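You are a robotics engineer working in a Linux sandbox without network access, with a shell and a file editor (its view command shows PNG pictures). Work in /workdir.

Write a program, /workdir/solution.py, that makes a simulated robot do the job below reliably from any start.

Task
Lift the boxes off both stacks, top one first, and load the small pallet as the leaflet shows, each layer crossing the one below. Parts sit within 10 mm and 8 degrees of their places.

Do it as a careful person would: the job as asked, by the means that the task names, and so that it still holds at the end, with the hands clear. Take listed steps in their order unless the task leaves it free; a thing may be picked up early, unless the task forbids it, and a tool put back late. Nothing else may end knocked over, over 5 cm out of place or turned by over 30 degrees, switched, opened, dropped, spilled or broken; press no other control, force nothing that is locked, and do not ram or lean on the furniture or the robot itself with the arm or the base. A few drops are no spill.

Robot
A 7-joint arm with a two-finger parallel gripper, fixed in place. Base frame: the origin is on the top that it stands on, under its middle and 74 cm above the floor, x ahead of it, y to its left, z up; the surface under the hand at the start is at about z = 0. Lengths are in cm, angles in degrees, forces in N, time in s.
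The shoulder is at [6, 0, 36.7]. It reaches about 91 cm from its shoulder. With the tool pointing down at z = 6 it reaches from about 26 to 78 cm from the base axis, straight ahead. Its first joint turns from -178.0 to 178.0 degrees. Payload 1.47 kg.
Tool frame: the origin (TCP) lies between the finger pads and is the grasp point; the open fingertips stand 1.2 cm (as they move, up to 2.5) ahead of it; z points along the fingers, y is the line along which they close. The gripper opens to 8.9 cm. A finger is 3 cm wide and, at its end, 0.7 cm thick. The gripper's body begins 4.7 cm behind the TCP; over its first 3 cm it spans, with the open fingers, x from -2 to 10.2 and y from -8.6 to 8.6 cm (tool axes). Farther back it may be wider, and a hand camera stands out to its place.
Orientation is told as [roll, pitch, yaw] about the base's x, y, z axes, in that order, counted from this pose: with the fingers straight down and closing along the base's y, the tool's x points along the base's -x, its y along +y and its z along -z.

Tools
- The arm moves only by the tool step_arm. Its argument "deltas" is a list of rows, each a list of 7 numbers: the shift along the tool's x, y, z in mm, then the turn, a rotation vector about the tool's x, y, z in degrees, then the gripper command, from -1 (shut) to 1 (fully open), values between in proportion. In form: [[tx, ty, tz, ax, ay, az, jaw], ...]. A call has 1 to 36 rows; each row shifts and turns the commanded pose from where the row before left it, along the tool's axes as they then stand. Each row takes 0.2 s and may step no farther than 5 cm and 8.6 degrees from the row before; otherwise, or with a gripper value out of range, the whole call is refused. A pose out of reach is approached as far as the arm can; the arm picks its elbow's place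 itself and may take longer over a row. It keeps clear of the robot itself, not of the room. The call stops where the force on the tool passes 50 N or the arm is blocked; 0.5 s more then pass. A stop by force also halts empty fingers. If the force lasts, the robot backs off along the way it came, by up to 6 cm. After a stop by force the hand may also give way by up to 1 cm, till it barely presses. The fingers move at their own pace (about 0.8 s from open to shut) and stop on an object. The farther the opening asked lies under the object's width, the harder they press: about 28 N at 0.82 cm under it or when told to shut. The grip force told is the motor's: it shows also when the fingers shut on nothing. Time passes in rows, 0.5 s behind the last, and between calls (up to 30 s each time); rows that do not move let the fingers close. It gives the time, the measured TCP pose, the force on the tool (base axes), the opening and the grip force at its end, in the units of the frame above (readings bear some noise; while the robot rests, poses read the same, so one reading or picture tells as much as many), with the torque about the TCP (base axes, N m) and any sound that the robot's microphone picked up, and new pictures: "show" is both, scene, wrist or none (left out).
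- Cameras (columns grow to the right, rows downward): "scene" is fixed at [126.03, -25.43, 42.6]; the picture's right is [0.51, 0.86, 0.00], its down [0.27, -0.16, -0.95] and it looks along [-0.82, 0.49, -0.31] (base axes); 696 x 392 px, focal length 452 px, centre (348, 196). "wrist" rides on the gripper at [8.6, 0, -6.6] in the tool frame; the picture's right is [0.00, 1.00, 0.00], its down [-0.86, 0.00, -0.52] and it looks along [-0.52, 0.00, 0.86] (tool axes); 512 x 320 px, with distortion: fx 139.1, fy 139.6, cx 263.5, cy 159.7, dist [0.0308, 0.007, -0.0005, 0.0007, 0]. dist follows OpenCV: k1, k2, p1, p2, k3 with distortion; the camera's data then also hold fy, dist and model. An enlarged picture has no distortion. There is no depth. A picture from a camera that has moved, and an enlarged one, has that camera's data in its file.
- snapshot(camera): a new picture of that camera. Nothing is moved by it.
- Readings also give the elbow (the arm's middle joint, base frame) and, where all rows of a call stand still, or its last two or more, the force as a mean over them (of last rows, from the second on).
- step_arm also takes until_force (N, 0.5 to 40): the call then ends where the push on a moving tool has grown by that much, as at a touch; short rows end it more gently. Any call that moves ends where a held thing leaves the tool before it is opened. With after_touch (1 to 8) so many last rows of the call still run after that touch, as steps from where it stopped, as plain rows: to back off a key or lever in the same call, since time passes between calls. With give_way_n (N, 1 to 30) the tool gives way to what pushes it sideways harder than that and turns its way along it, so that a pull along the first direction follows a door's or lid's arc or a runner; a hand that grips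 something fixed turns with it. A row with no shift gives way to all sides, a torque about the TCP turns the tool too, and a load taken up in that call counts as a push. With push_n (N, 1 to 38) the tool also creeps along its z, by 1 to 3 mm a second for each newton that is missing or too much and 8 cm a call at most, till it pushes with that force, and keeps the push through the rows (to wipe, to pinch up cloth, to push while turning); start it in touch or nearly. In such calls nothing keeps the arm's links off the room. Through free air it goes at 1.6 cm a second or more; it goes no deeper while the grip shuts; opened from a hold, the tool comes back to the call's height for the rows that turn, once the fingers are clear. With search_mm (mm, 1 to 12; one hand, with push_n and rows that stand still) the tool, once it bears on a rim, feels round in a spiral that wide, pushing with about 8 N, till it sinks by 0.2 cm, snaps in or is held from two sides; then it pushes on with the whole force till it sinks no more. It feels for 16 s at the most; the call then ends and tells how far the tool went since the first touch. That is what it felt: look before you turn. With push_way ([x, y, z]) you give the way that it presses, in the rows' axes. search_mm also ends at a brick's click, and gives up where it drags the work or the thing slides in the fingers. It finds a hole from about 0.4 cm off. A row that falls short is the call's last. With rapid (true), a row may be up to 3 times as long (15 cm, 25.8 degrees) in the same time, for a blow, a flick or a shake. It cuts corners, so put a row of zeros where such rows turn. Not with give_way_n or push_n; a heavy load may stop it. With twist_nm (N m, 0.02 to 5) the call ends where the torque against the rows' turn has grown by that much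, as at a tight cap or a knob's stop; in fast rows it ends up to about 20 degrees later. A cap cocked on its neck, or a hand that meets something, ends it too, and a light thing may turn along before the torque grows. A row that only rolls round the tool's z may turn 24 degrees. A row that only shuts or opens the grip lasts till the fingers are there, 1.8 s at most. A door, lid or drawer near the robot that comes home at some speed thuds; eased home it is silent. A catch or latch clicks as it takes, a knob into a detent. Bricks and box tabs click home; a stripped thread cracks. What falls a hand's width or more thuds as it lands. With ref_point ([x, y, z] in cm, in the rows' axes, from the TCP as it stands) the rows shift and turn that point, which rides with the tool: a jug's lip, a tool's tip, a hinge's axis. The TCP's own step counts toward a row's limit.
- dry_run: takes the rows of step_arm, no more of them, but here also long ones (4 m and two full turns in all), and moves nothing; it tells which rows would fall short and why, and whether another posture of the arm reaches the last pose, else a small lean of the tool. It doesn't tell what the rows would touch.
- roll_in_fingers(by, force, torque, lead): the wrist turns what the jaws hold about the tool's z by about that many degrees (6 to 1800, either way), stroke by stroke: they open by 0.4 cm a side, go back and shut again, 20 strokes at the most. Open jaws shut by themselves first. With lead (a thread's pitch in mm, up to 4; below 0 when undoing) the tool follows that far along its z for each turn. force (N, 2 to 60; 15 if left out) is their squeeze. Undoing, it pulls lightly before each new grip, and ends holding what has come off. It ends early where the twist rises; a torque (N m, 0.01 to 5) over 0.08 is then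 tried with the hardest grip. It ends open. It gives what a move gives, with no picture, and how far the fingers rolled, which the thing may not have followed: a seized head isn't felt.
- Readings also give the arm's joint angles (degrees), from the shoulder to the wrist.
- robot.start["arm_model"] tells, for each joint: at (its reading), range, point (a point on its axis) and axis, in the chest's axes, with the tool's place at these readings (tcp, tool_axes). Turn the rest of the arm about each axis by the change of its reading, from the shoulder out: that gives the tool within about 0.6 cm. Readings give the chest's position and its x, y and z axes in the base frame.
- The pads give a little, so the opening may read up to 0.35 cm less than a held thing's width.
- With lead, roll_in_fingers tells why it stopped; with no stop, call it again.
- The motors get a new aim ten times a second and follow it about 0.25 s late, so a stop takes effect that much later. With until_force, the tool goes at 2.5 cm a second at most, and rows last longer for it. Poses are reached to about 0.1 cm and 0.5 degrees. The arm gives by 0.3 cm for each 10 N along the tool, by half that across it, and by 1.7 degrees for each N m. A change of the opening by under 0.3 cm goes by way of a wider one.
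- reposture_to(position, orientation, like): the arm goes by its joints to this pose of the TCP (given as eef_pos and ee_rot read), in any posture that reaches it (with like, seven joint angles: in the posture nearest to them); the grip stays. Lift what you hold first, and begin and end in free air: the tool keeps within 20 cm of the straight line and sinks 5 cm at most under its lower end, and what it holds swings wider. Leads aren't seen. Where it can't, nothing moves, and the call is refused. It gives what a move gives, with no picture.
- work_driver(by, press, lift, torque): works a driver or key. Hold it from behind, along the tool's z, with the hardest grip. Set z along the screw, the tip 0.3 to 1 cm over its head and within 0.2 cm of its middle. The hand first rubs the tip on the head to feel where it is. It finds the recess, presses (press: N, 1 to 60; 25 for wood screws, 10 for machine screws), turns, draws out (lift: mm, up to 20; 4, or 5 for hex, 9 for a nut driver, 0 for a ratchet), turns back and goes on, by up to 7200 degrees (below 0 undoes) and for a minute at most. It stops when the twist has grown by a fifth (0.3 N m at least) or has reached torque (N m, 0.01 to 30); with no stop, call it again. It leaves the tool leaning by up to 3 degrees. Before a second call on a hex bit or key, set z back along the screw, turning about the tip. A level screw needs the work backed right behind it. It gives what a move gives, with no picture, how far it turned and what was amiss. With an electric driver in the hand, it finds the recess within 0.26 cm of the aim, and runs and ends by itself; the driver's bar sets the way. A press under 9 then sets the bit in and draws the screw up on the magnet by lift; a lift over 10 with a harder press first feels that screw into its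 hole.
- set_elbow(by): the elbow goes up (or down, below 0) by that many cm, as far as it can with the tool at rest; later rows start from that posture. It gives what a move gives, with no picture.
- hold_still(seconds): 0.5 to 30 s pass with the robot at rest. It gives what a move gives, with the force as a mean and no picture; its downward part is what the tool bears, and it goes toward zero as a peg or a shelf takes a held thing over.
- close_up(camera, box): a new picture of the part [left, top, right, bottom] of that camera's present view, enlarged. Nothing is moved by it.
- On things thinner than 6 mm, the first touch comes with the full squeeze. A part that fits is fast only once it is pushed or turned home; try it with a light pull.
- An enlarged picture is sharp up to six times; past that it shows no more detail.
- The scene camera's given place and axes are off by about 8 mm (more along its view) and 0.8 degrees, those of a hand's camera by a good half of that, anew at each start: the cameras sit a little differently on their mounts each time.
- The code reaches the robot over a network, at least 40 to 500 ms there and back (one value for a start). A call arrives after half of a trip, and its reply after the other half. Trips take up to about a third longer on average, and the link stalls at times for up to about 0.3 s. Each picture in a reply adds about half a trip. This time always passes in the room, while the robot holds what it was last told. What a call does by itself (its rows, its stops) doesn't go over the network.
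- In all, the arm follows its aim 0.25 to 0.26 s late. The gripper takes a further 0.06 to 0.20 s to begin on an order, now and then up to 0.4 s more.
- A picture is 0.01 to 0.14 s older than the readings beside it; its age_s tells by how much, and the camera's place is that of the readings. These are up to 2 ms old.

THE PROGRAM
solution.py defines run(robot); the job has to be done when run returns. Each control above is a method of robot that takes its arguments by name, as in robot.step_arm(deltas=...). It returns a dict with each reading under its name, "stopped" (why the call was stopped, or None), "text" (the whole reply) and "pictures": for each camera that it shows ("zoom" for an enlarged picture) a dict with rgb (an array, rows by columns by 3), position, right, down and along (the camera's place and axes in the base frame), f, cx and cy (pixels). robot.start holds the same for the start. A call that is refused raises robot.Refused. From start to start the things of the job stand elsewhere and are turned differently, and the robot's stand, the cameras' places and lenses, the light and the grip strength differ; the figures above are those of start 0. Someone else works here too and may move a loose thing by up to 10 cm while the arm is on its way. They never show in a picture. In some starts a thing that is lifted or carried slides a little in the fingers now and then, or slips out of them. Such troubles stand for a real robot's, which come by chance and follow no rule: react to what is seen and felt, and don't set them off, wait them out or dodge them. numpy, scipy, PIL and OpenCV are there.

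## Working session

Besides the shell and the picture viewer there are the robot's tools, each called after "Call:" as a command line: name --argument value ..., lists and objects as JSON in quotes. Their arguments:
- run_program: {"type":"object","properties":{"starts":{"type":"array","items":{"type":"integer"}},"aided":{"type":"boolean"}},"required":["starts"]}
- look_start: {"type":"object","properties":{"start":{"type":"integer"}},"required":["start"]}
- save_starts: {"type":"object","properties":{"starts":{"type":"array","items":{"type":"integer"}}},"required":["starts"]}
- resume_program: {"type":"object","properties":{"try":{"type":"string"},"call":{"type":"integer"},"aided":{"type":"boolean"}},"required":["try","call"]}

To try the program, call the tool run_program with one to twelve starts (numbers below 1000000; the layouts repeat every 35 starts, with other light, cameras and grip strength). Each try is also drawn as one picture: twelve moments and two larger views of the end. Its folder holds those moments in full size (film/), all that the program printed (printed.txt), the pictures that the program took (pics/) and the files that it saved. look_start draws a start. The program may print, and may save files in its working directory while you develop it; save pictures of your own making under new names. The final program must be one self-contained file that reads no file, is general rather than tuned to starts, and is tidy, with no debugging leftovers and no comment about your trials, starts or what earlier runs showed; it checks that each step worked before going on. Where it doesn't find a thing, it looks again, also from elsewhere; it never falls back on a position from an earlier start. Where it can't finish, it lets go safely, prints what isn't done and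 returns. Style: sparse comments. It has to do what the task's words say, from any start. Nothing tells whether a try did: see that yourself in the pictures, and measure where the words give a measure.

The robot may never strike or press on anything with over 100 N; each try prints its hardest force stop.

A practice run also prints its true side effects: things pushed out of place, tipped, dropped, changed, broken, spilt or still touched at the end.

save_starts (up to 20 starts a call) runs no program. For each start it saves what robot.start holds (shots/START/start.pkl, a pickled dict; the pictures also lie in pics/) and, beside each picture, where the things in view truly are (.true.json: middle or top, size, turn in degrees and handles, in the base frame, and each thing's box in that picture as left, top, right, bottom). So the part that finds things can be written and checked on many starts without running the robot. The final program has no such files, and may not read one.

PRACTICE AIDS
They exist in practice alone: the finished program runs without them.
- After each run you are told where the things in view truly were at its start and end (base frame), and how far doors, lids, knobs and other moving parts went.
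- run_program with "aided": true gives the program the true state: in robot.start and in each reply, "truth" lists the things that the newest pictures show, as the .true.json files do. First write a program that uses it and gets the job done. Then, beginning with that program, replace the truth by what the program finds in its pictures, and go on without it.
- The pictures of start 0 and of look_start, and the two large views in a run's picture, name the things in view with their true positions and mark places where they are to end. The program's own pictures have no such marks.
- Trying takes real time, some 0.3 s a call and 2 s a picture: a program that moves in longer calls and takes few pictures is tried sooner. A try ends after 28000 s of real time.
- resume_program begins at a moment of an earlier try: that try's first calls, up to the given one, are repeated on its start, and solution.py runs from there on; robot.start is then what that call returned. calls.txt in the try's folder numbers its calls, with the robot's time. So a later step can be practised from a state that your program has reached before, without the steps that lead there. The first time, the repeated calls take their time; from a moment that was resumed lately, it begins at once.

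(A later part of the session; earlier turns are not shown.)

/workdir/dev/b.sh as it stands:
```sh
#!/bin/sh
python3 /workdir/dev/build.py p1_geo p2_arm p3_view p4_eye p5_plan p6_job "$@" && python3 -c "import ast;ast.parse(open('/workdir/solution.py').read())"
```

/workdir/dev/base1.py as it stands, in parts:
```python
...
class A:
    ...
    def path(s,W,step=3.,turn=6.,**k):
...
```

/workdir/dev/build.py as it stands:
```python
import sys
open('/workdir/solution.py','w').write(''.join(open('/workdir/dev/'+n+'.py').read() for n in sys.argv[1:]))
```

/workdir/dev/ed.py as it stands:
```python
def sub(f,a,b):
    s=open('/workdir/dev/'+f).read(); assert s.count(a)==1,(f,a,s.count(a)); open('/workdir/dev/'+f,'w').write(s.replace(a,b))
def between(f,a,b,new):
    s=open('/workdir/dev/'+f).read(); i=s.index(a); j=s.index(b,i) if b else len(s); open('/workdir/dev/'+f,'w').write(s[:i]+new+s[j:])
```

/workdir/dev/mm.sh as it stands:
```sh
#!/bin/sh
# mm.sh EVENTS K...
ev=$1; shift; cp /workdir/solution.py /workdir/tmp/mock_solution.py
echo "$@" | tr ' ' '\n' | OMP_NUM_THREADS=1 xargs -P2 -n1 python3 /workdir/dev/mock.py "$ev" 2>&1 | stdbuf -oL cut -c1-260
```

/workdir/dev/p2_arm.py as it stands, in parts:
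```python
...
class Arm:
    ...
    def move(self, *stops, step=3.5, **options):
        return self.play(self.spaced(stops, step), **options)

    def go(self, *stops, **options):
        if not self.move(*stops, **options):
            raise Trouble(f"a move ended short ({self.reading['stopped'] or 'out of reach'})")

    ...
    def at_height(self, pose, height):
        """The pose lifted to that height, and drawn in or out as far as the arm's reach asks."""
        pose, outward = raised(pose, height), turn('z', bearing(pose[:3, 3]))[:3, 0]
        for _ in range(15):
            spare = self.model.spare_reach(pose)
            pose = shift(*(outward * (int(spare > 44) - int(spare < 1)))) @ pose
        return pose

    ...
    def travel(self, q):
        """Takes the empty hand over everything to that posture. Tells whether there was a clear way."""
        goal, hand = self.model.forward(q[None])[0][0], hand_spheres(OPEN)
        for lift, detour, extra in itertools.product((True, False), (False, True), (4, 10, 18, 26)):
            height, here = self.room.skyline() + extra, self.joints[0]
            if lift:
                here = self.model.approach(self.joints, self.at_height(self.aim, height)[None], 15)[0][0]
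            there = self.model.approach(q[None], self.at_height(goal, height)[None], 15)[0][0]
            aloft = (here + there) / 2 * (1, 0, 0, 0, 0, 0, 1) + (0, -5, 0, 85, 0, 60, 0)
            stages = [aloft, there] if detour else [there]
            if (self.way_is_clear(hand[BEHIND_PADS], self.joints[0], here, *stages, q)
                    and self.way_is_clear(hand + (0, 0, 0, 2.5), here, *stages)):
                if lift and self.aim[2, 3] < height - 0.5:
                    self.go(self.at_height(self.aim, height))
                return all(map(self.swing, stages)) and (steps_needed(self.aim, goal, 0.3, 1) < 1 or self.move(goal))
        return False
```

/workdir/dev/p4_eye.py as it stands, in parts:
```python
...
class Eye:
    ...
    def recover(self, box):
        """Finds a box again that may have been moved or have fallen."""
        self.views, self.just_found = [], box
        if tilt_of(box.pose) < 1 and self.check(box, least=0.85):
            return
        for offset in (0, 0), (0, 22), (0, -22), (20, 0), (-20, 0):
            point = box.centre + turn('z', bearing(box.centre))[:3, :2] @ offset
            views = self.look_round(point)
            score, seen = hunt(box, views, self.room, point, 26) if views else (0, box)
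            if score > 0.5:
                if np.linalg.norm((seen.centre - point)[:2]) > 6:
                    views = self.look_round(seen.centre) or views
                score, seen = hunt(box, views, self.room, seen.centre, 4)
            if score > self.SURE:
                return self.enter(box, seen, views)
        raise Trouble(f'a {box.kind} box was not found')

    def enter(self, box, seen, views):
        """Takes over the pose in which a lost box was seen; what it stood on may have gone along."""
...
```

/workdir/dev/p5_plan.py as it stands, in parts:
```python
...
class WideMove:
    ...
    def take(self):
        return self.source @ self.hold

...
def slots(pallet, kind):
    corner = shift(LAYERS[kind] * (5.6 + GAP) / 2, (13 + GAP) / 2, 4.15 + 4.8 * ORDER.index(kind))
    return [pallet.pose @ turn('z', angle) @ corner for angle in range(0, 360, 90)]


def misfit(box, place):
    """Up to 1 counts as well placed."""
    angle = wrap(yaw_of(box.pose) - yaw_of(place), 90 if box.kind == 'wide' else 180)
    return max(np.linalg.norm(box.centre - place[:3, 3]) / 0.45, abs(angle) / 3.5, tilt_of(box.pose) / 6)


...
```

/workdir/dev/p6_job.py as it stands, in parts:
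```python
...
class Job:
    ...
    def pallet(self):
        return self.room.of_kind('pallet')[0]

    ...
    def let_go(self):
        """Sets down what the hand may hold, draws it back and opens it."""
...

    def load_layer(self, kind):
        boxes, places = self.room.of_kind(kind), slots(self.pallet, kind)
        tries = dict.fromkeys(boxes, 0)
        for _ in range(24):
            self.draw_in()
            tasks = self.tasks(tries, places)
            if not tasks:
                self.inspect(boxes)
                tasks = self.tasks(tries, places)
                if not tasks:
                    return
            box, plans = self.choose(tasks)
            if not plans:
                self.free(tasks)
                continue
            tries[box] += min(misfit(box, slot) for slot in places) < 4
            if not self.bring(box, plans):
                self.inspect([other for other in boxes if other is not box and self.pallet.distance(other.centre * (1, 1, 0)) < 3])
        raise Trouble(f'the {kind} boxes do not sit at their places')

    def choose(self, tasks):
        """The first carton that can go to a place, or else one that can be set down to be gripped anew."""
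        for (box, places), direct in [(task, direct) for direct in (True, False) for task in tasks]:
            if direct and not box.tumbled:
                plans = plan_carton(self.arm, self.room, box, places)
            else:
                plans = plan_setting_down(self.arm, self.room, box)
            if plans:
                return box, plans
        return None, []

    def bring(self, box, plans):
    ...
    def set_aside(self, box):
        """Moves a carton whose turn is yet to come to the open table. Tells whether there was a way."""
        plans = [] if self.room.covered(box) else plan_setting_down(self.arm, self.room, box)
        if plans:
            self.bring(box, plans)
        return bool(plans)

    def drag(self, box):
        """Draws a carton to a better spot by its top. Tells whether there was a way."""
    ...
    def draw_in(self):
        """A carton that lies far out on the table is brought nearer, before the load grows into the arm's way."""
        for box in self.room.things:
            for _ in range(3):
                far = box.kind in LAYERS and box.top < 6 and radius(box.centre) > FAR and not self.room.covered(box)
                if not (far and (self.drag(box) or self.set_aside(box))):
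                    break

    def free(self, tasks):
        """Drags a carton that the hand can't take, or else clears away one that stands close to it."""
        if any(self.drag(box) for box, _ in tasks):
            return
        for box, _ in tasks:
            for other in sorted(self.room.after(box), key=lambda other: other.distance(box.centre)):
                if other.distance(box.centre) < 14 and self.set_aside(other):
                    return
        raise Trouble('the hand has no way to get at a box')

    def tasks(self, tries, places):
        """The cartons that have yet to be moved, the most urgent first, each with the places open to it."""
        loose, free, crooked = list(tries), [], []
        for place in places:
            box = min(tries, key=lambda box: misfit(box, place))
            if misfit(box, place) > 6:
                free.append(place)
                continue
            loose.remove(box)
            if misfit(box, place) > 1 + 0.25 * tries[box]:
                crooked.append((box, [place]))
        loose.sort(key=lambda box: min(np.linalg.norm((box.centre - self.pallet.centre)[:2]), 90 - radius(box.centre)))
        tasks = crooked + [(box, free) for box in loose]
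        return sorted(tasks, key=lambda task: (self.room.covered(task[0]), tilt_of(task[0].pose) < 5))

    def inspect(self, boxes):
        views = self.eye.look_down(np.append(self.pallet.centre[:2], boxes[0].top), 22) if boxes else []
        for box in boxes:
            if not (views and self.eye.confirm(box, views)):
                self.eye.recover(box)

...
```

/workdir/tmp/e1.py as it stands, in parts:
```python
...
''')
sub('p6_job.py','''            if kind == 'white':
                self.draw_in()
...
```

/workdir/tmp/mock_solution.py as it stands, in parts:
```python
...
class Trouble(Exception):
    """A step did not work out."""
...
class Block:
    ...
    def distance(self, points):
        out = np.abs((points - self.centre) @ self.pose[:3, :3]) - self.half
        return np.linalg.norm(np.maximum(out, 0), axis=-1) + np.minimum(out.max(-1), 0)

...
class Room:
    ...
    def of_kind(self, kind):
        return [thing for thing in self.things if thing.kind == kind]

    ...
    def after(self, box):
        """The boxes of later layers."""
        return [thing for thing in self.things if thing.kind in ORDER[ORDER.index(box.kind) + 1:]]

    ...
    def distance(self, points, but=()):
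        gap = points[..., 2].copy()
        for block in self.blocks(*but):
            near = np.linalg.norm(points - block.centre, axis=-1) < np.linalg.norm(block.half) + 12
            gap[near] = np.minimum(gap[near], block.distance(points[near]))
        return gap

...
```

```bash
cd /workdir/dev; cat > /workdir/tmp/e.py <<'EOF'
import sys; sys.path.insert(0,'/workdir/dev')
from ed import *
sub('p2_arm.py',"""                if lift and self.aim[2, 3] < height - 0.5:
                    self.go(self.at_height(self.aim, height))
""","""                if lift and self.aim[2, 3] < height - 0.5 and not self.move(self.at_height(self.aim, height)):
                    continue
""")
sub('p4_eye.py',"""        raise Trouble(f'a {box.kind} box was not found')

    def enter""","""        self.just_found = None
        raise Trouble(f'a {box.kind} box was not found')

    def enter""")
between('p6_job.py',"    def load_layer(self, kind):","    def choose(",'''    def load_layer(self, kind):
        tries, setbacks = dict.fromkeys(self.room.of_kind(kind), 0), 0
        for _ in range(24):
            try:
                if not self.advance(tries, slots(self.pallet, kind)):
                    return
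            except Trouble:
                setbacks += 1
                if setbacks > 2:
                    raise
                self.let_go()
        raise Trouble(f'the {kind} boxes do not sit at their places')

    def advance(self, tries, places):
        """Takes the next step toward a layer. Tells whether there was one left to take."""
        self.draw_in()
        if not self.tasks(tries, places):
            self.inspect(list(tries))
        tasks = self.tasks(tries, places)
        box, plans = self.choose(tasks)
        if plans:
            tries[box] += min(misfit(box, slot) for slot in places) < 4
            if not self.bring(box, plans):
                self.inspect([other for other in tries
                              if other is not box and self.pallet.distance(other.centre * (1, 1, 0)) < 3])
        elif tasks:
            self.free(tasks)
        return bool(tasks)

''')
between('p6_job.py',"    def free(self, tasks):","    def tasks(",'''    def free(self, tasks):
        """Drags a carton that the hand can't take, or else clears away one that stands close to it."""
        if any(self.drag(box) for box, _ in tasks):
            return
        for box, _ in tasks:
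            for other in sorted(self.room.after(box), key=lambda other: other.distance(box.centre)):
                if other.distance(box.centre) < 18 and (self.set_aside(other) or self.drag(other)):
                    return
        self.eye.recover(tasks[0][0])
        raise Trouble('the hand has no way to get at a box')

''')
EOF
python3 /workdir/tmp/e.py && cd /workdir && sh dev/b.sh x_dev && cd dev && nohup ./mm.sh "{}" $(seq 0 34) > /workdir/tmp/all.txt 2>&1 &
sleep 570; cat /workdir/tmp/all.txt
```

```text
0 92s worst 0.44 troubles 0 push 1 []
1 93s worst 0.30 troubles 0 push 0 []
2 92s worst 0.36 troubles 0 push 0 []
3 93s worst 0.22 troubles 0 push 1 []
4 92s worst 0.20 troubles 0 push 1 []
5 91s worst 0.21 troubles 0 push 0 []
6 92s worst 0.34 troubles 0 push 0 []
7 100s worst 0.56 troubles 0 push 3 []
8 91s worst 0.21 troubles 0 push 1 []
9 90s worst 0.37 troubles 0 push 1 []
10 80s worst 0.26 troubles 0 push 0 []
11 89s worst 0.38 troubles 0 push 0 []
```

```bash
sleep 575; cat /workdir/tmp/all.txt | tail -n +13
```

```text
12 96s worst 0.25 troubles 0 push 1 []
13 98s worst 0.21 troubles 0 push 0 []
14 84s worst 0.25 troubles 0 push 0 []
15 88s worst 0.36 troubles 0 push 1 []
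16 86s worst 0.39 troubles 0 push 0 []
17 86s worst 0.33 troubles 0 push 0 []
18 90s worst 0.45 troubles 0 push 1 []
19 89s worst 0.51 troubles 0 push 1 []
20 79s worst 0.28 troubles 0 push 0 []
21 73s worst 0.22 troubles 0 push 0 []
22 71s worst 0.43 troubles 0 push 0 []
23 70s worst 0.41 troubles 0 push 0 []
24 72s worst 0.33 troubles 0 push 0 []
25 71s worst 0.20 troubles 0 push 0 []
```

```bash
sleep 500; cat /workdir/tmp/all.txt | tail -n +25
```

```text
24 72s worst 0.33 troubles 0 push 0 []
25 71s worst 0.20 troubles 0 push 0 []
26 70s worst 0.23 troubles 0 push 0 []
27 74s worst 0.43 troubles 0 push 0 []
28 73s worst 0.44 troubles 0 push 1 []
29 74s worst 0.44 troubles 0 push 0 []
30 73s worst 0.37 troubles 0 push 1 []
31 75s worst 0.35 troubles 0 push 1 []
32 73s worst 0.40 troubles 0 push 1 []
33 78s worst 0.20 troubles 0 push 1 []
34 84s worst 0.21 troubles 0 push 0 []
```

```bash
cd /workdir && sh dev/b.sh x_dev x_drop && cd dev && (nohup ./mm.sh "{}" 31 5 2 9 12 17 21 26 > /workdir/tmp/all.txt 2>&1 &) ; sleep 575; cat /workdir/tmp/all.txt
```

```text
31 240s worst 0.35 troubles 3 push 1 []
2 80s worst 0.36 troubles 0 push 0 []
5 364s worst 0.21 troubles 3 push 0 []
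12 186s worst 0.25 troubles 2 push 1 []
9 236s worst 0.37 troubles 3 push 1 []
```

```bash
sleep 400; cat /workdir/tmp/all.txt
```

```text
31 240s worst 0.35 troubles 3 push 1 []
2 80s worst 0.36 troubles 0 push 0 []
5 364s worst 0.21 troubles 3 push 0 []
12 186s worst 0.25 troubles 2 push 1 []
9 236s worst 0.37 troubles 3 push 1 []
17 196s worst 0.33 troubles 3 push 0 []
Stopped: a brown box was not found. Not done: loading the brown, white, green boxes.
21 368s worst 42.07 troubles 6 push 0 []
26 202s worst 0.23 troubles 3 push 0 []
```

```bash
cd /workdir; cat tmp/all.txt; grep -vE "^\S+\s+(confirm|face|find_pallet|scan)" tmp/m21/log.txt | cut -c1-220 | head -70
```

```text
31 240s worst 0.35 troubles 3 push 1 []
2 80s worst 0.36 troubles 0 push 0 []
5 364s worst 0.21 troubles 3 push 0 []
12 186s worst 0.25 troubles 2 push 1 []
9 236s worst 0.37 troubles 3 push 1 []
17 196s worst 0.33 troubles 3 push 0 []
Stopped: a brown box was not found. Not done: loading the brown, white, green boxes.
21 368s worst 42.07 troubles 6 push 0 []
26 202s worst 0.23 troubles 3 push 0 []
0 survey 
15 map_table 
15 find 
22    columns 6 extra pics 0 err 0.13 [-0.07 -0.11  0.  ] yaw 1.0 tilt 0/0
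22 find 
32 load_wide 
32 carry_wide 
40    wide plan depth 1.6 tilt 24 skew 0 heading 90 [-123.   31.  -34.  122.   56.  122.  104.]
61       stop: force [32.01, -35.72, 8.25] goal [ 32.01 -35.72   8.25] F [0, 0, 0] o 8.9 
65 recover 
73 find 
85 load_layer 
88 carry_carton brown [ 51.1 -39.3  12. ] o0 R0 p-0 -> [ 35.06 -34.75] q [-41  31   0  93   0  56 -57]
109       stop:  [-26.47, -43.72, 23.39] goal [-27.73 -46.24  24.  ] F [0, 0, 0] o 8.9 
109 !! TROUBLE a move ended short (out of reach) |  [-26.47, -43.72, 23.39] o 8.9 F [0, 0, 0] 
109 let_go 
111       stop:  [-23.77, -44.55, 25.49] goal [-25.31 -48.63  26.63] F [0, 0, 0] o 8.9 
112 recover 
132     hunt brown pic [25, 26, 27, 28, 29] span 26 score 0.28 [ 65.23 -25.42  16.81] up [-0. -0.  1.] err 4.83 [ 0.03 -0.52  4.81] yaw -0.0 tilt 0/0
144     hunt brown pic [30, 31, 32, 33, 34] span 26 score 0.39 [ 38.95 -30.93  14.54] up [-1.  0. -0.] err 27.05 [-26.25  -6.03   2.54] yaw -2.8 tilt 90/0
157     hunt brown pic [35, 36, 37, 38, 39] span 26 score 0.49 [  8.77 -38.35  20.91] up [ 1.  0. -0.] err 9.31 [-0.33 -2.65  8.91] yaw 8.3 tilt 90/0
169     hunt brown pic [40, 41, 42, 43, 44] span 26 score 0.38 [ 64.23 -26.25  16.81] up [ 0.   -0.01  1.  ] err 5.09 [-0.97 -1.35  4.81] yaw -15.9 tilt 0/0
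182     hunt brown pic [45, 46, 47, 48, 49] span 26 score 0.44 [  8.86 -32.94  16.75] up [ 0.01 -0.    1.  ] err 5.50 [-0.24  2.76  4.75] yaw 62.9 tilt 0/0
182 !! TROUBLE a brown box was not found |  [34.32, -24.67, 34.97] o 8.9 F [0, 0, 0] 
182 let_go 
187 carry_carton brown [ 51.12 -39.29  12.  ] o0 R0 p-0 -> [ 35.06 -34.75] q [-41  31   0  93   0  56 -57]
188 !! TROUBLE the carton is not where it was |  [51.12, -39.29, 21.86] o 8.0 F [0, 0, 0] 
188 let_go 
190 recover 
208     hunt brown pic [53, 54, 55, 56, 57] span 26 score 0.27 [ 64.1  -27.18  16.4 ] up [-0.   0.6  0.8] err 5.08 [-1.1  -2.28  4.4 ] yaw 1.8 tilt 37/0
220     hunt brown pic [58, 59, 60, 61, 62] span 26 score 0.39 [ 38.35 -31.59  14.5 ] up [1. 0. 0.] err 27.78 [-26.85  -6.69   2.5 ] yaw -1.0 tilt 90/0
233     hunt brown pic [63, 64, 65, 66, 67] span 26 score 0.48 [  8.81 -38.4   20.92] up [-1.  0. -0.] err 9.32 [-0.29 -2.7   8.92] yaw -57.0 tilt 90/0
245     hunt brown pic [68, 69, 70, 71, 72] span 26 score 0.38 [ 63.26 -26.96  16.8 ] up [0. 0. 1.] err 5.57 [-1.94 -2.06  4.8 ] yaw -6.6 tilt 0/0
258     hunt brown pic [73, 74, 75, 76, 77] span 26 score 0.47 [ 10.69 -32.48  20.92] up [ 1.   -0.01 -0.  ] err 9.62 [1.59 3.22 8.92] yaw -66.8 tilt 90/0
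258 !! TROUBLE a brown box was not found |  [34.32, -24.67, 34.97] o 8.9 F [0, 0, 0] 
258 let_go 
263 carry_carton brown [ 51.12 -39.29  12.  ] o0 R0 p-0 -> [ 35.06 -34.75] q [-41  31   0  93   0  56 -57]
264 !! TROUBLE the carton is not where it was |  [51.12, -39.29, 21.86] o 8.0 F [0, 0, 0] 
264 let_go 
266 recover 
284     hunt brown pic [81, 82, 83, 84, 85] span 26 score 0.28 [ 65.32 -25.39  16.82] up [ 0. -0.  1.] err 4.85 [ 0.12 -0.49  4.82] yaw 2.4 tilt 0/0
296     hunt brown pic [86, 87, 88, 89, 90] span 26 score 0.39 [ 38.66 -31.21  14.52] up [1. 0. 0.] err 27.39 [-26.54  -6.31   2.52] yaw 9.8 tilt 90/0
309     hunt brown pic [91, 92, 93, 94, 95] span 26 score 0.49 [  8.8  -38.41  20.91] up [-1.  0. -0.] err 9.31 [-0.3  -2.71  8.91] yaw -9.6 tilt 90/0
321     hunt brown pic [96, 97, 98, 99, 100] span 26 score 0.38 [ 64.25 -25.86  16.81] up [-0.  0.  1.] err 4.99 [-0.95 -0.96  4.81] yaw -14.3 tilt 0/0
334     hunt brown pic [101, 102, 103, 104, 105] span 26 score 0.42 [  9.4  -32.47  16.81] up [0. 0. 1.] err 5.80 [0.3  3.23 4.81] yaw 76.2 tilt 0/0
334 !! TROUBLE a brown box was not found |  [34.32, -24.67, 34.97] o 8.9 F [0, 0, 0] 
334 let_go 
337 VERDICT pallet [0. 0.] w 0.22/0 | b 25.73/68 18.11/22 27.00/68 27.73/54 | w 31.94/16 27.09/21 27.74/69 22.77/74 | g 42.07/68 34.37/22 34.12/16 36.31/74
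337 END cpu 362 pics 106 ['brown', 'white', 'green'] mount [-0.    0.01 -0.01] [0.01 0.   0.  ] cast [-0.  0.] [('leaflet', array([48.03,  0.53, 13.3 ]), array([42. , 30.5,  0.4])), ('wall', array([32.01, 33.  ,  0.  ]),
```

Call:
run_program --starts '[241,250,257,254,262,271]' --aided true

```text
start 241: the program ran to its end; ended at 849 s after 454 calls; force stops 0; side effects: none; picture: runs/028_start241/film.png
truly, at the start (base frame, cm): wide flat box middle [30.9, 6.4, 16.9], turned 89.0 degrees; brown gearbox box middle [30.7, 1.8, 12.0], turned 179.0 degrees; brown gearbox box middle [31.1, 11.1, 12.0], turned 177.0 degrees; brown gearbox box middle [30.3, 51.6, 12.0], turned -18.0 degrees; brown gearbox box middle [25.2, 66.8, 12.0], turned -51.0 degrees; white coupling box middle [30.6, 1.7, 7.2], turned 179.0 degrees; white coupling box middle [30.8, 11.1, 7.2], turned 179.0 degrees; white coupling box middle [30.6, 51.7, 7.2], turned -19.0 degrees; white coupling box middle [25.1, 66.9, 7.2], turned -52.0 degrees; green filter box middle [30.8, 1.7, 2.4], turned 178.0 degrees; green filter box middle [31.2, 11.3, 2.4], turned 177.0 degrees; green filter box middle [30.6, 51.6, 2.4], turned -18.0 degrees; green filter box middle [25.0, 67.1, 2.4], turned -50.0 degrees; small pallet middle [28.0, 32.0, 1.6], turned 90.0 degrees
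truly, at the end (base frame, cm): wide flat box middle [27.8, 32.0, 5.6], turned 90.0 degrees; brown gearbox box middle [30.8, 25.3, 10.4], turned 180.0 degrees; brown gearbox box middle [34.8, 35.1, 10.4], turned -90.0 degrees; brown gearbox box middle [24.7, 38.8, 10.4], turned 0.0 degrees; brown gearbox box middle [21.2, 29.3, 10.4], turned -90.0 degrees; white coupling box middle [21.2, 35.0, 15.2], turned -90.0 degrees; white coupling box middle [31.1, 38.9, 15.2], turned 0.0 degrees; white coupling box middle [34.9, 29.1, 15.2], turned -90.0 degrees; green filter box middle [34.9, 35.2, 20.0], turned -90.0 degrees; green filter box middle [31.1, 25.2, 20.0], turned -180.0 degrees; green filter box middle [25.0, 38.8, 20.0], turned 0.0 degrees; green filter box middle [21.2, 29.2, 20.0], turned -90.0 degrees; small pallet middle [28.1, 32.0, 1.6], turned 90.0 degrees

start 250: the program ran to its end; ended at 1527 s after 622 calls; force stops 0; side effects: none; picture: runs/028_start250/film.png
truly, at the start (base frame, cm): wide flat box middle [25.2, -18.8, 16.9], turned 67.0 degrees; brown gearbox box middle [23.3, -23.0, 12.0], turned 157.0 degrees; brown gearbox box middle [27.1, -14.5, 12.0], turned 155.0 degrees; brown gearbox box middle [52.1, 23.5, 12.0], turned 75.0 degrees; brown gearbox box middle [66.6, 14.7, 12.0], turned 85.0 degrees; white coupling box middle [23.1, -23.1, 7.2], turned 157.0 degrees; white coupling box middle [26.9, -14.4, 7.2], turned 156.0 degrees; white coupling box middle [52.1, 23.8, 7.2], turned 75.0 degrees; white coupling box middle [66.6, 14.6, 7.2], turned 85.0 degrees; green filter box middle [23.3, -23.1, 2.4], turned 156.0 degrees; green filter box middle [27.3, -14.4, 2.4], turned 155.0 degrees; green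 filter box middle [52.1, 23.8, 2.4], turned 75.0 degrees; green filter box middle [66.5, 14.4, 2.4], turned 86.0 degrees; small pallet middle [42.4, 2.8, 1.6], turned 45.0 degrees; pallet load leaflet middle [36.3, 44.1, 13.3], turned 42.0 degrees
truly, at the end (base frame, cm): wide flat box middle [42.5, 2.9, 5.6], turned 135.0 degrees; brown gearbox box middle [39.8, -4.1, 10.4], turned -45.0 degrees; brown gearbox box middle [49.5, 0.2, 10.4], turned 45.0 degrees; brown gearbox box middle [44.9, 9.8, 10.4], turned 135.0 degrees; white coupling box middle [35.6, 0.1, 15.2], turned 135.0 degrees; white coupling box middle [39.6, 9.5, 15.2], turned -135.0 degrees; white coupling box middle [45.2, -4.0, 15.2], turned 45.0 degrees; white coupling box middle [49.3, 5.4, 15.2], turned 135.0 degrees; green filter box middle [23.3, -23.2, 2.4], turned 156.0 degrees; green filter box middle [35.6, 5.5, 20.0], turned -135.0 degrees; green filter box middle [49.5, 0.2, 20.0], turned 45.0 degrees; green filter box middle [62.7, 28.6, 6.5], turned -21.0 degrees; pallet load leaflet middle [36.3, 44.1, 13.3], turned 42.0 degrees; small pallet middle [42.5, 2.8, 1.6], turned 45.0 degrees
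solution.py:614: RuntimeWarning: Mean of empty slice
  grain = np.nanmean(contrast(colours[5:-5, 5:-7], colours[5:-5, 7:-5]))
Stopped: a green box was not found. Not done: loading the green boxes.

start 257: the program ran to its end; ended at 1225 s after 626 calls; force stops 0; side effects: none; picture: runs/028_start257/film.png
truly, at the start (base frame, cm): wide flat box middle [19.3, -22.0, 16.9], turned 18.0 degrees; brown gearbox box middle [14.9, -23.3, 12.0], turned 107.0 degrees; brown gearbox box middle [23.8, -20.7, 12.0], turned 106.0 degrees; brown gearbox box middle [53.1, 13.8, 12.0], turned 115.0 degrees; brown gearbox box middle [63.7, 31.4, 12.0], turned -36.0 degrees; white coupling box middle [14.7, -23.2, 7.2], turned 107.0 degrees; white coupling box middle [23.8, -20.4, 7.2], turned 107.0 degrees; white coupling box middle [52.9, 13.9, 7.2], turned 115.0 degrees; white coupling box middle [63.5, 31.4, 7.2], turned -37.0 degrees; green filter box middle [14.8, -23.3, 2.4], turned 106.0 degrees; green filter box middle [24.0, -20.8, 2.4], turned 106.0 degrees; green filter box middle [52.9, 14.0, 2.4], turned 115.0 degrees; green filter box middle [63.3, 31.6, 2.4], turned -35.0 degrees; small pallet middle [38.9, -0.7, 1.6], turned 45.0 degrees
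truly, at the end (base frame, cm): wide flat box middle [39.1, -0.9, 5.6], turned 45.0 degrees; brown gearbox box middle [32.0, 2.0, 10.4], turned -135.0 degrees; brown gearbox box middle [36.3, -7.5, 10.4], turned 135.0 degrees; brown gearbox box middle [46.0, -3.3, 10.4], turned 45.0 degrees; white coupling box middle [36.3, 6.1, 15.2], turned -136.0 degrees; white coupling box middle [32.0, -3.1, 15.2], turned 136.0 degrees; white coupling box middle [46.1, 2.0, 15.2], turned 135.0 degrees; white coupling box middle [41.6, -7.7, 15.2], turned -135.0 degrees; green filter box middle [45.8, -3.2, 20.0], turned -135.0 degrees; green filter box middle [36.3, -7.4, 20.0], turned 135.0 degrees; green filter box middle [5.9, -53.0, 6.5], turned 25.0 degrees; green filter box middle [41.6, 6.4, 20.0], turned -45.0 degrees
Stopped: a green box was not found. Not done: loading the green boxes.

start 254: the program ran to its end; ended at 1534 s after 688 calls; force stops 0; side effects: none; picture: runs/028_start254/film.png
truly, at the start (base frame, cm): wide flat box middle [34.1, -25.3, 16.9], turned 42.0 degrees; brown gearbox box middle [30.6, -28.4, 12.0], turned 132.0 degrees; brown gearbox box middle [37.6, -22.2, 12.0], turned 131.0 degrees; brown gearbox box middle [57.6, 16.0, 12.0], turned 124.0 degrees; brown gearbox box middle [66.8, 24.2, 12.0], turned -69.0 degrees; white coupling box middle [30.4, -28.3, 7.2], turned 132.0 degrees; white coupling box middle [37.5, -22.0, 7.2], turned 132.0 degrees; white coupling box middle [57.3, 16.1, 7.2], turned 123.0 degrees; white coupling box middle [66.6, 24.3, 7.2], turned -70.0 degrees; green filter box middle [30.5, -28.5, 2.4], turned 131.0 degrees; green filter box middle [37.8, -22.2, 2.4], turned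 130.0 degrees; green filter box middle [57.4, 16.2, 2.4], turned 124.0 degrees; green filter box middle [66.6, 24.5, 2.4], turned -69.0 degrees; small pallet middle [42.4, 2.8, 1.6], turned 45.0 degrees
truly, at the end (base frame, cm): wide flat box middle [42.2, 2.7, 5.6], turned 135.0 degrees; brown gearbox box middle [35.4, 5.0, 10.4], turned -135.0 degrees; brown gearbox box middle [49.4, 0.0, 10.4], turned -135.0 degrees; brown gearbox box middle [45.2, 9.7, 10.4], turned 135.0 degrees; brown gearbox box middle [39.8, -4.0, 10.4], turned -45.0 degrees; white coupling box middle [35.6, 0.2, 15.2], turned 135.0 degrees; white coupling box middle [39.8, 9.3, 15.2], turned -135.0 degrees; white coupling box middle [49.4, 5.5, 15.2], turned 135.0 degrees; white coupling box middle [45.1, -4.3, 15.2], turned -135.0 degrees; green filter box middle [8.3, -51.1, 6.5], turned 38.0 degrees; green filter box middle [39.8, -4.1, 20.0], turned 135.0 degrees; green filter box middle [45.0, 9.7, 20.0], turned 135.0 degrees; green filter box middle [35.5, 5.1, 20.0], turned -135.0 degrees
solution.py:614: RuntimeWarning: Mean of empty slice
  grain = np.nanmean(contrast(colours[5:-5, 5:-7], colours[5:-5, 7:-5]))
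Stopped: a green box was not found. Not done: loading the green boxes.

start 262: the program ran to its end; ended at 1586 s after 676 calls; force stops 0; side effects: none; picture: runs/028_start262/film.png
truly, at the start (base frame, cm): wide flat box middle [29.3, 17.8, 16.9], turned -27.0 degrees; brown gearbox box middle [25.2, 20.1, 12.0], turned 62.0 degrees; brown gearbox box middle [33.5, 15.6, 12.0], turned 61.0 degrees; brown gearbox box middle [86.0, -3.6, 12.0], turned 151.0 degrees; brown gearbox box middle [73.9, 15.2, 12.0], turned -126.0 degrees; white coupling box middle [25.2, 20.3, 7.2], turned 62.0 degrees; white coupling box middle [33.6, 15.8, 7.2], turned 62.0 degrees; white coupling box middle [85.7, -3.5, 7.2], turned 151.0 degrees; white coupling box middle [73.9, 15.4, 7.2], turned -127.0 degrees; green filter box middle [25.2, 20.1, 2.4], turned 61.0 degrees; green filter box middle [33.5, 15.4, 2.4], turned 61.0 degrees; green filter box middle [85.7, -3.5, 2.4], turned 151.0 degrees; green filter box middle [74.1, 15.6, 2.4], turned -125.0 degrees
truly, at the end (base frame, cm): wide flat box middle [52.2, 11.6, 5.6], turned 1.0 degrees; brown gearbox box middle [48.9, 18.5, 10.4], turned 0.0 degrees; brown gearbox box middle [55.4, 5.0, 10.4], turned 0.0 degrees; brown gearbox box middle [45.3, 8.6, 10.4], turned 90.0 degrees; brown gearbox box middle [58.7, 15.2, 10.4], turned -90.0 degrees; white coupling box middle [55.1, 18.6, 15.2], turned -1.0 degrees; white coupling box middle [58.8, 8.6, 15.2], turned -90.0 degrees; white coupling box middle [49.0, 5.1, 15.2], turned -180.0 degrees; white coupling box middle [45.3, 15.3, 15.2], turned -90.0 degrees; green filter box middle [45.2, 8.8, 20.0], turned -90.0 degrees; green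 filter box middle [58.7, 15.2, 20.0], turned 90.0 degrees; green filter box middle [49.1, 18.6, 20.0], turned -180.0 degrees; green filter box middle [55.3, 5.1, 20.0], turned 180.0 degrees; small pallet middle [52.0, 12.0, 1.6], turned 0.0 degrees

start 271: the program ran to its end; ended at 1397 s after 619 calls; force stops 0; side effects: none; picture: runs/028_start271/film.png
truly, at the start (base frame, cm): wide flat box middle [21.9, -17.2, 16.9], turned 67.0 degrees; brown gearbox box middle [19.9, -21.4, 12.0], turned 156.0 degrees; brown gearbox box middle [23.8, -12.9, 12.0], turned 155.0 degrees; brown gearbox box middle [57.3, 18.5, 12.0], turned -44.0 degrees; brown gearbox box middle [69.3, 27.7, 12.0], turned 75.0 degrees; white coupling box middle [19.8, -21.4, 7.2], turned 156.0 degrees; white coupling box middle [23.7, -12.8, 7.2], turned 156.0 degrees; white coupling box middle [57.6, 18.4, 7.2], turned -44.0 degrees; white coupling box middle [69.3, 27.6, 7.2], turned 74.0 degrees; green filter box middle [19.9, -21.5, 2.4], turned 155.0 degrees; green filter box middle [24.0, -12.8, 2.4], turned 154.0 degrees; green filter box middle [57.6, 18.4, 2.4], turned -44.0 degrees; green filter box middle [69.2, 27.3, 2.4], turned 76.0 degrees; small pallet middle [42.4, 2.8, 1.6], turned 45.0 degrees
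truly, at the end (base frame, cm): wide flat box middle [42.3, 3.0, 5.6], turned 45.0 degrees; brown gearbox box middle [45.0, 9.9, 10.4], turned 135.0 degrees; brown gearbox box middle [35.4, 5.4, 10.4], turned -135.0 degrees; brown gearbox box middle [39.8, -4.1, 10.4], turned 135.0 degrees; brown gearbox box middle [49.3, 0.3, 10.4], turned 45.0 degrees; white coupling box middle [49.2, 5.6, 15.2], turned -44.0 degrees; white coupling box middle [39.8, 9.7, 15.2], turned -135.0 degrees; white coupling box middle [35.4, 0.2, 15.2], turned -45.0 degrees; white coupling box middle [45.1, -4.1, 15.2], turned 45.0 degrees; green filter box middle [19.9, -21.5, 2.4], turned 155.0 degrees; green filter box middle [24.0, -12.8, 2.4], turned 154.0 degrees; green filter box middle [57.6, 18.3, 2.4], turned -44.0 degrees; green filter box middle [64.4, 39.6, 6.5], turned -134.0 degrees; pallet load leaflet middle [36.0, 36.2, 13.3], turned 62.0 degrees
Stopped: a green box was not found. Not done: loading the green boxes.
```

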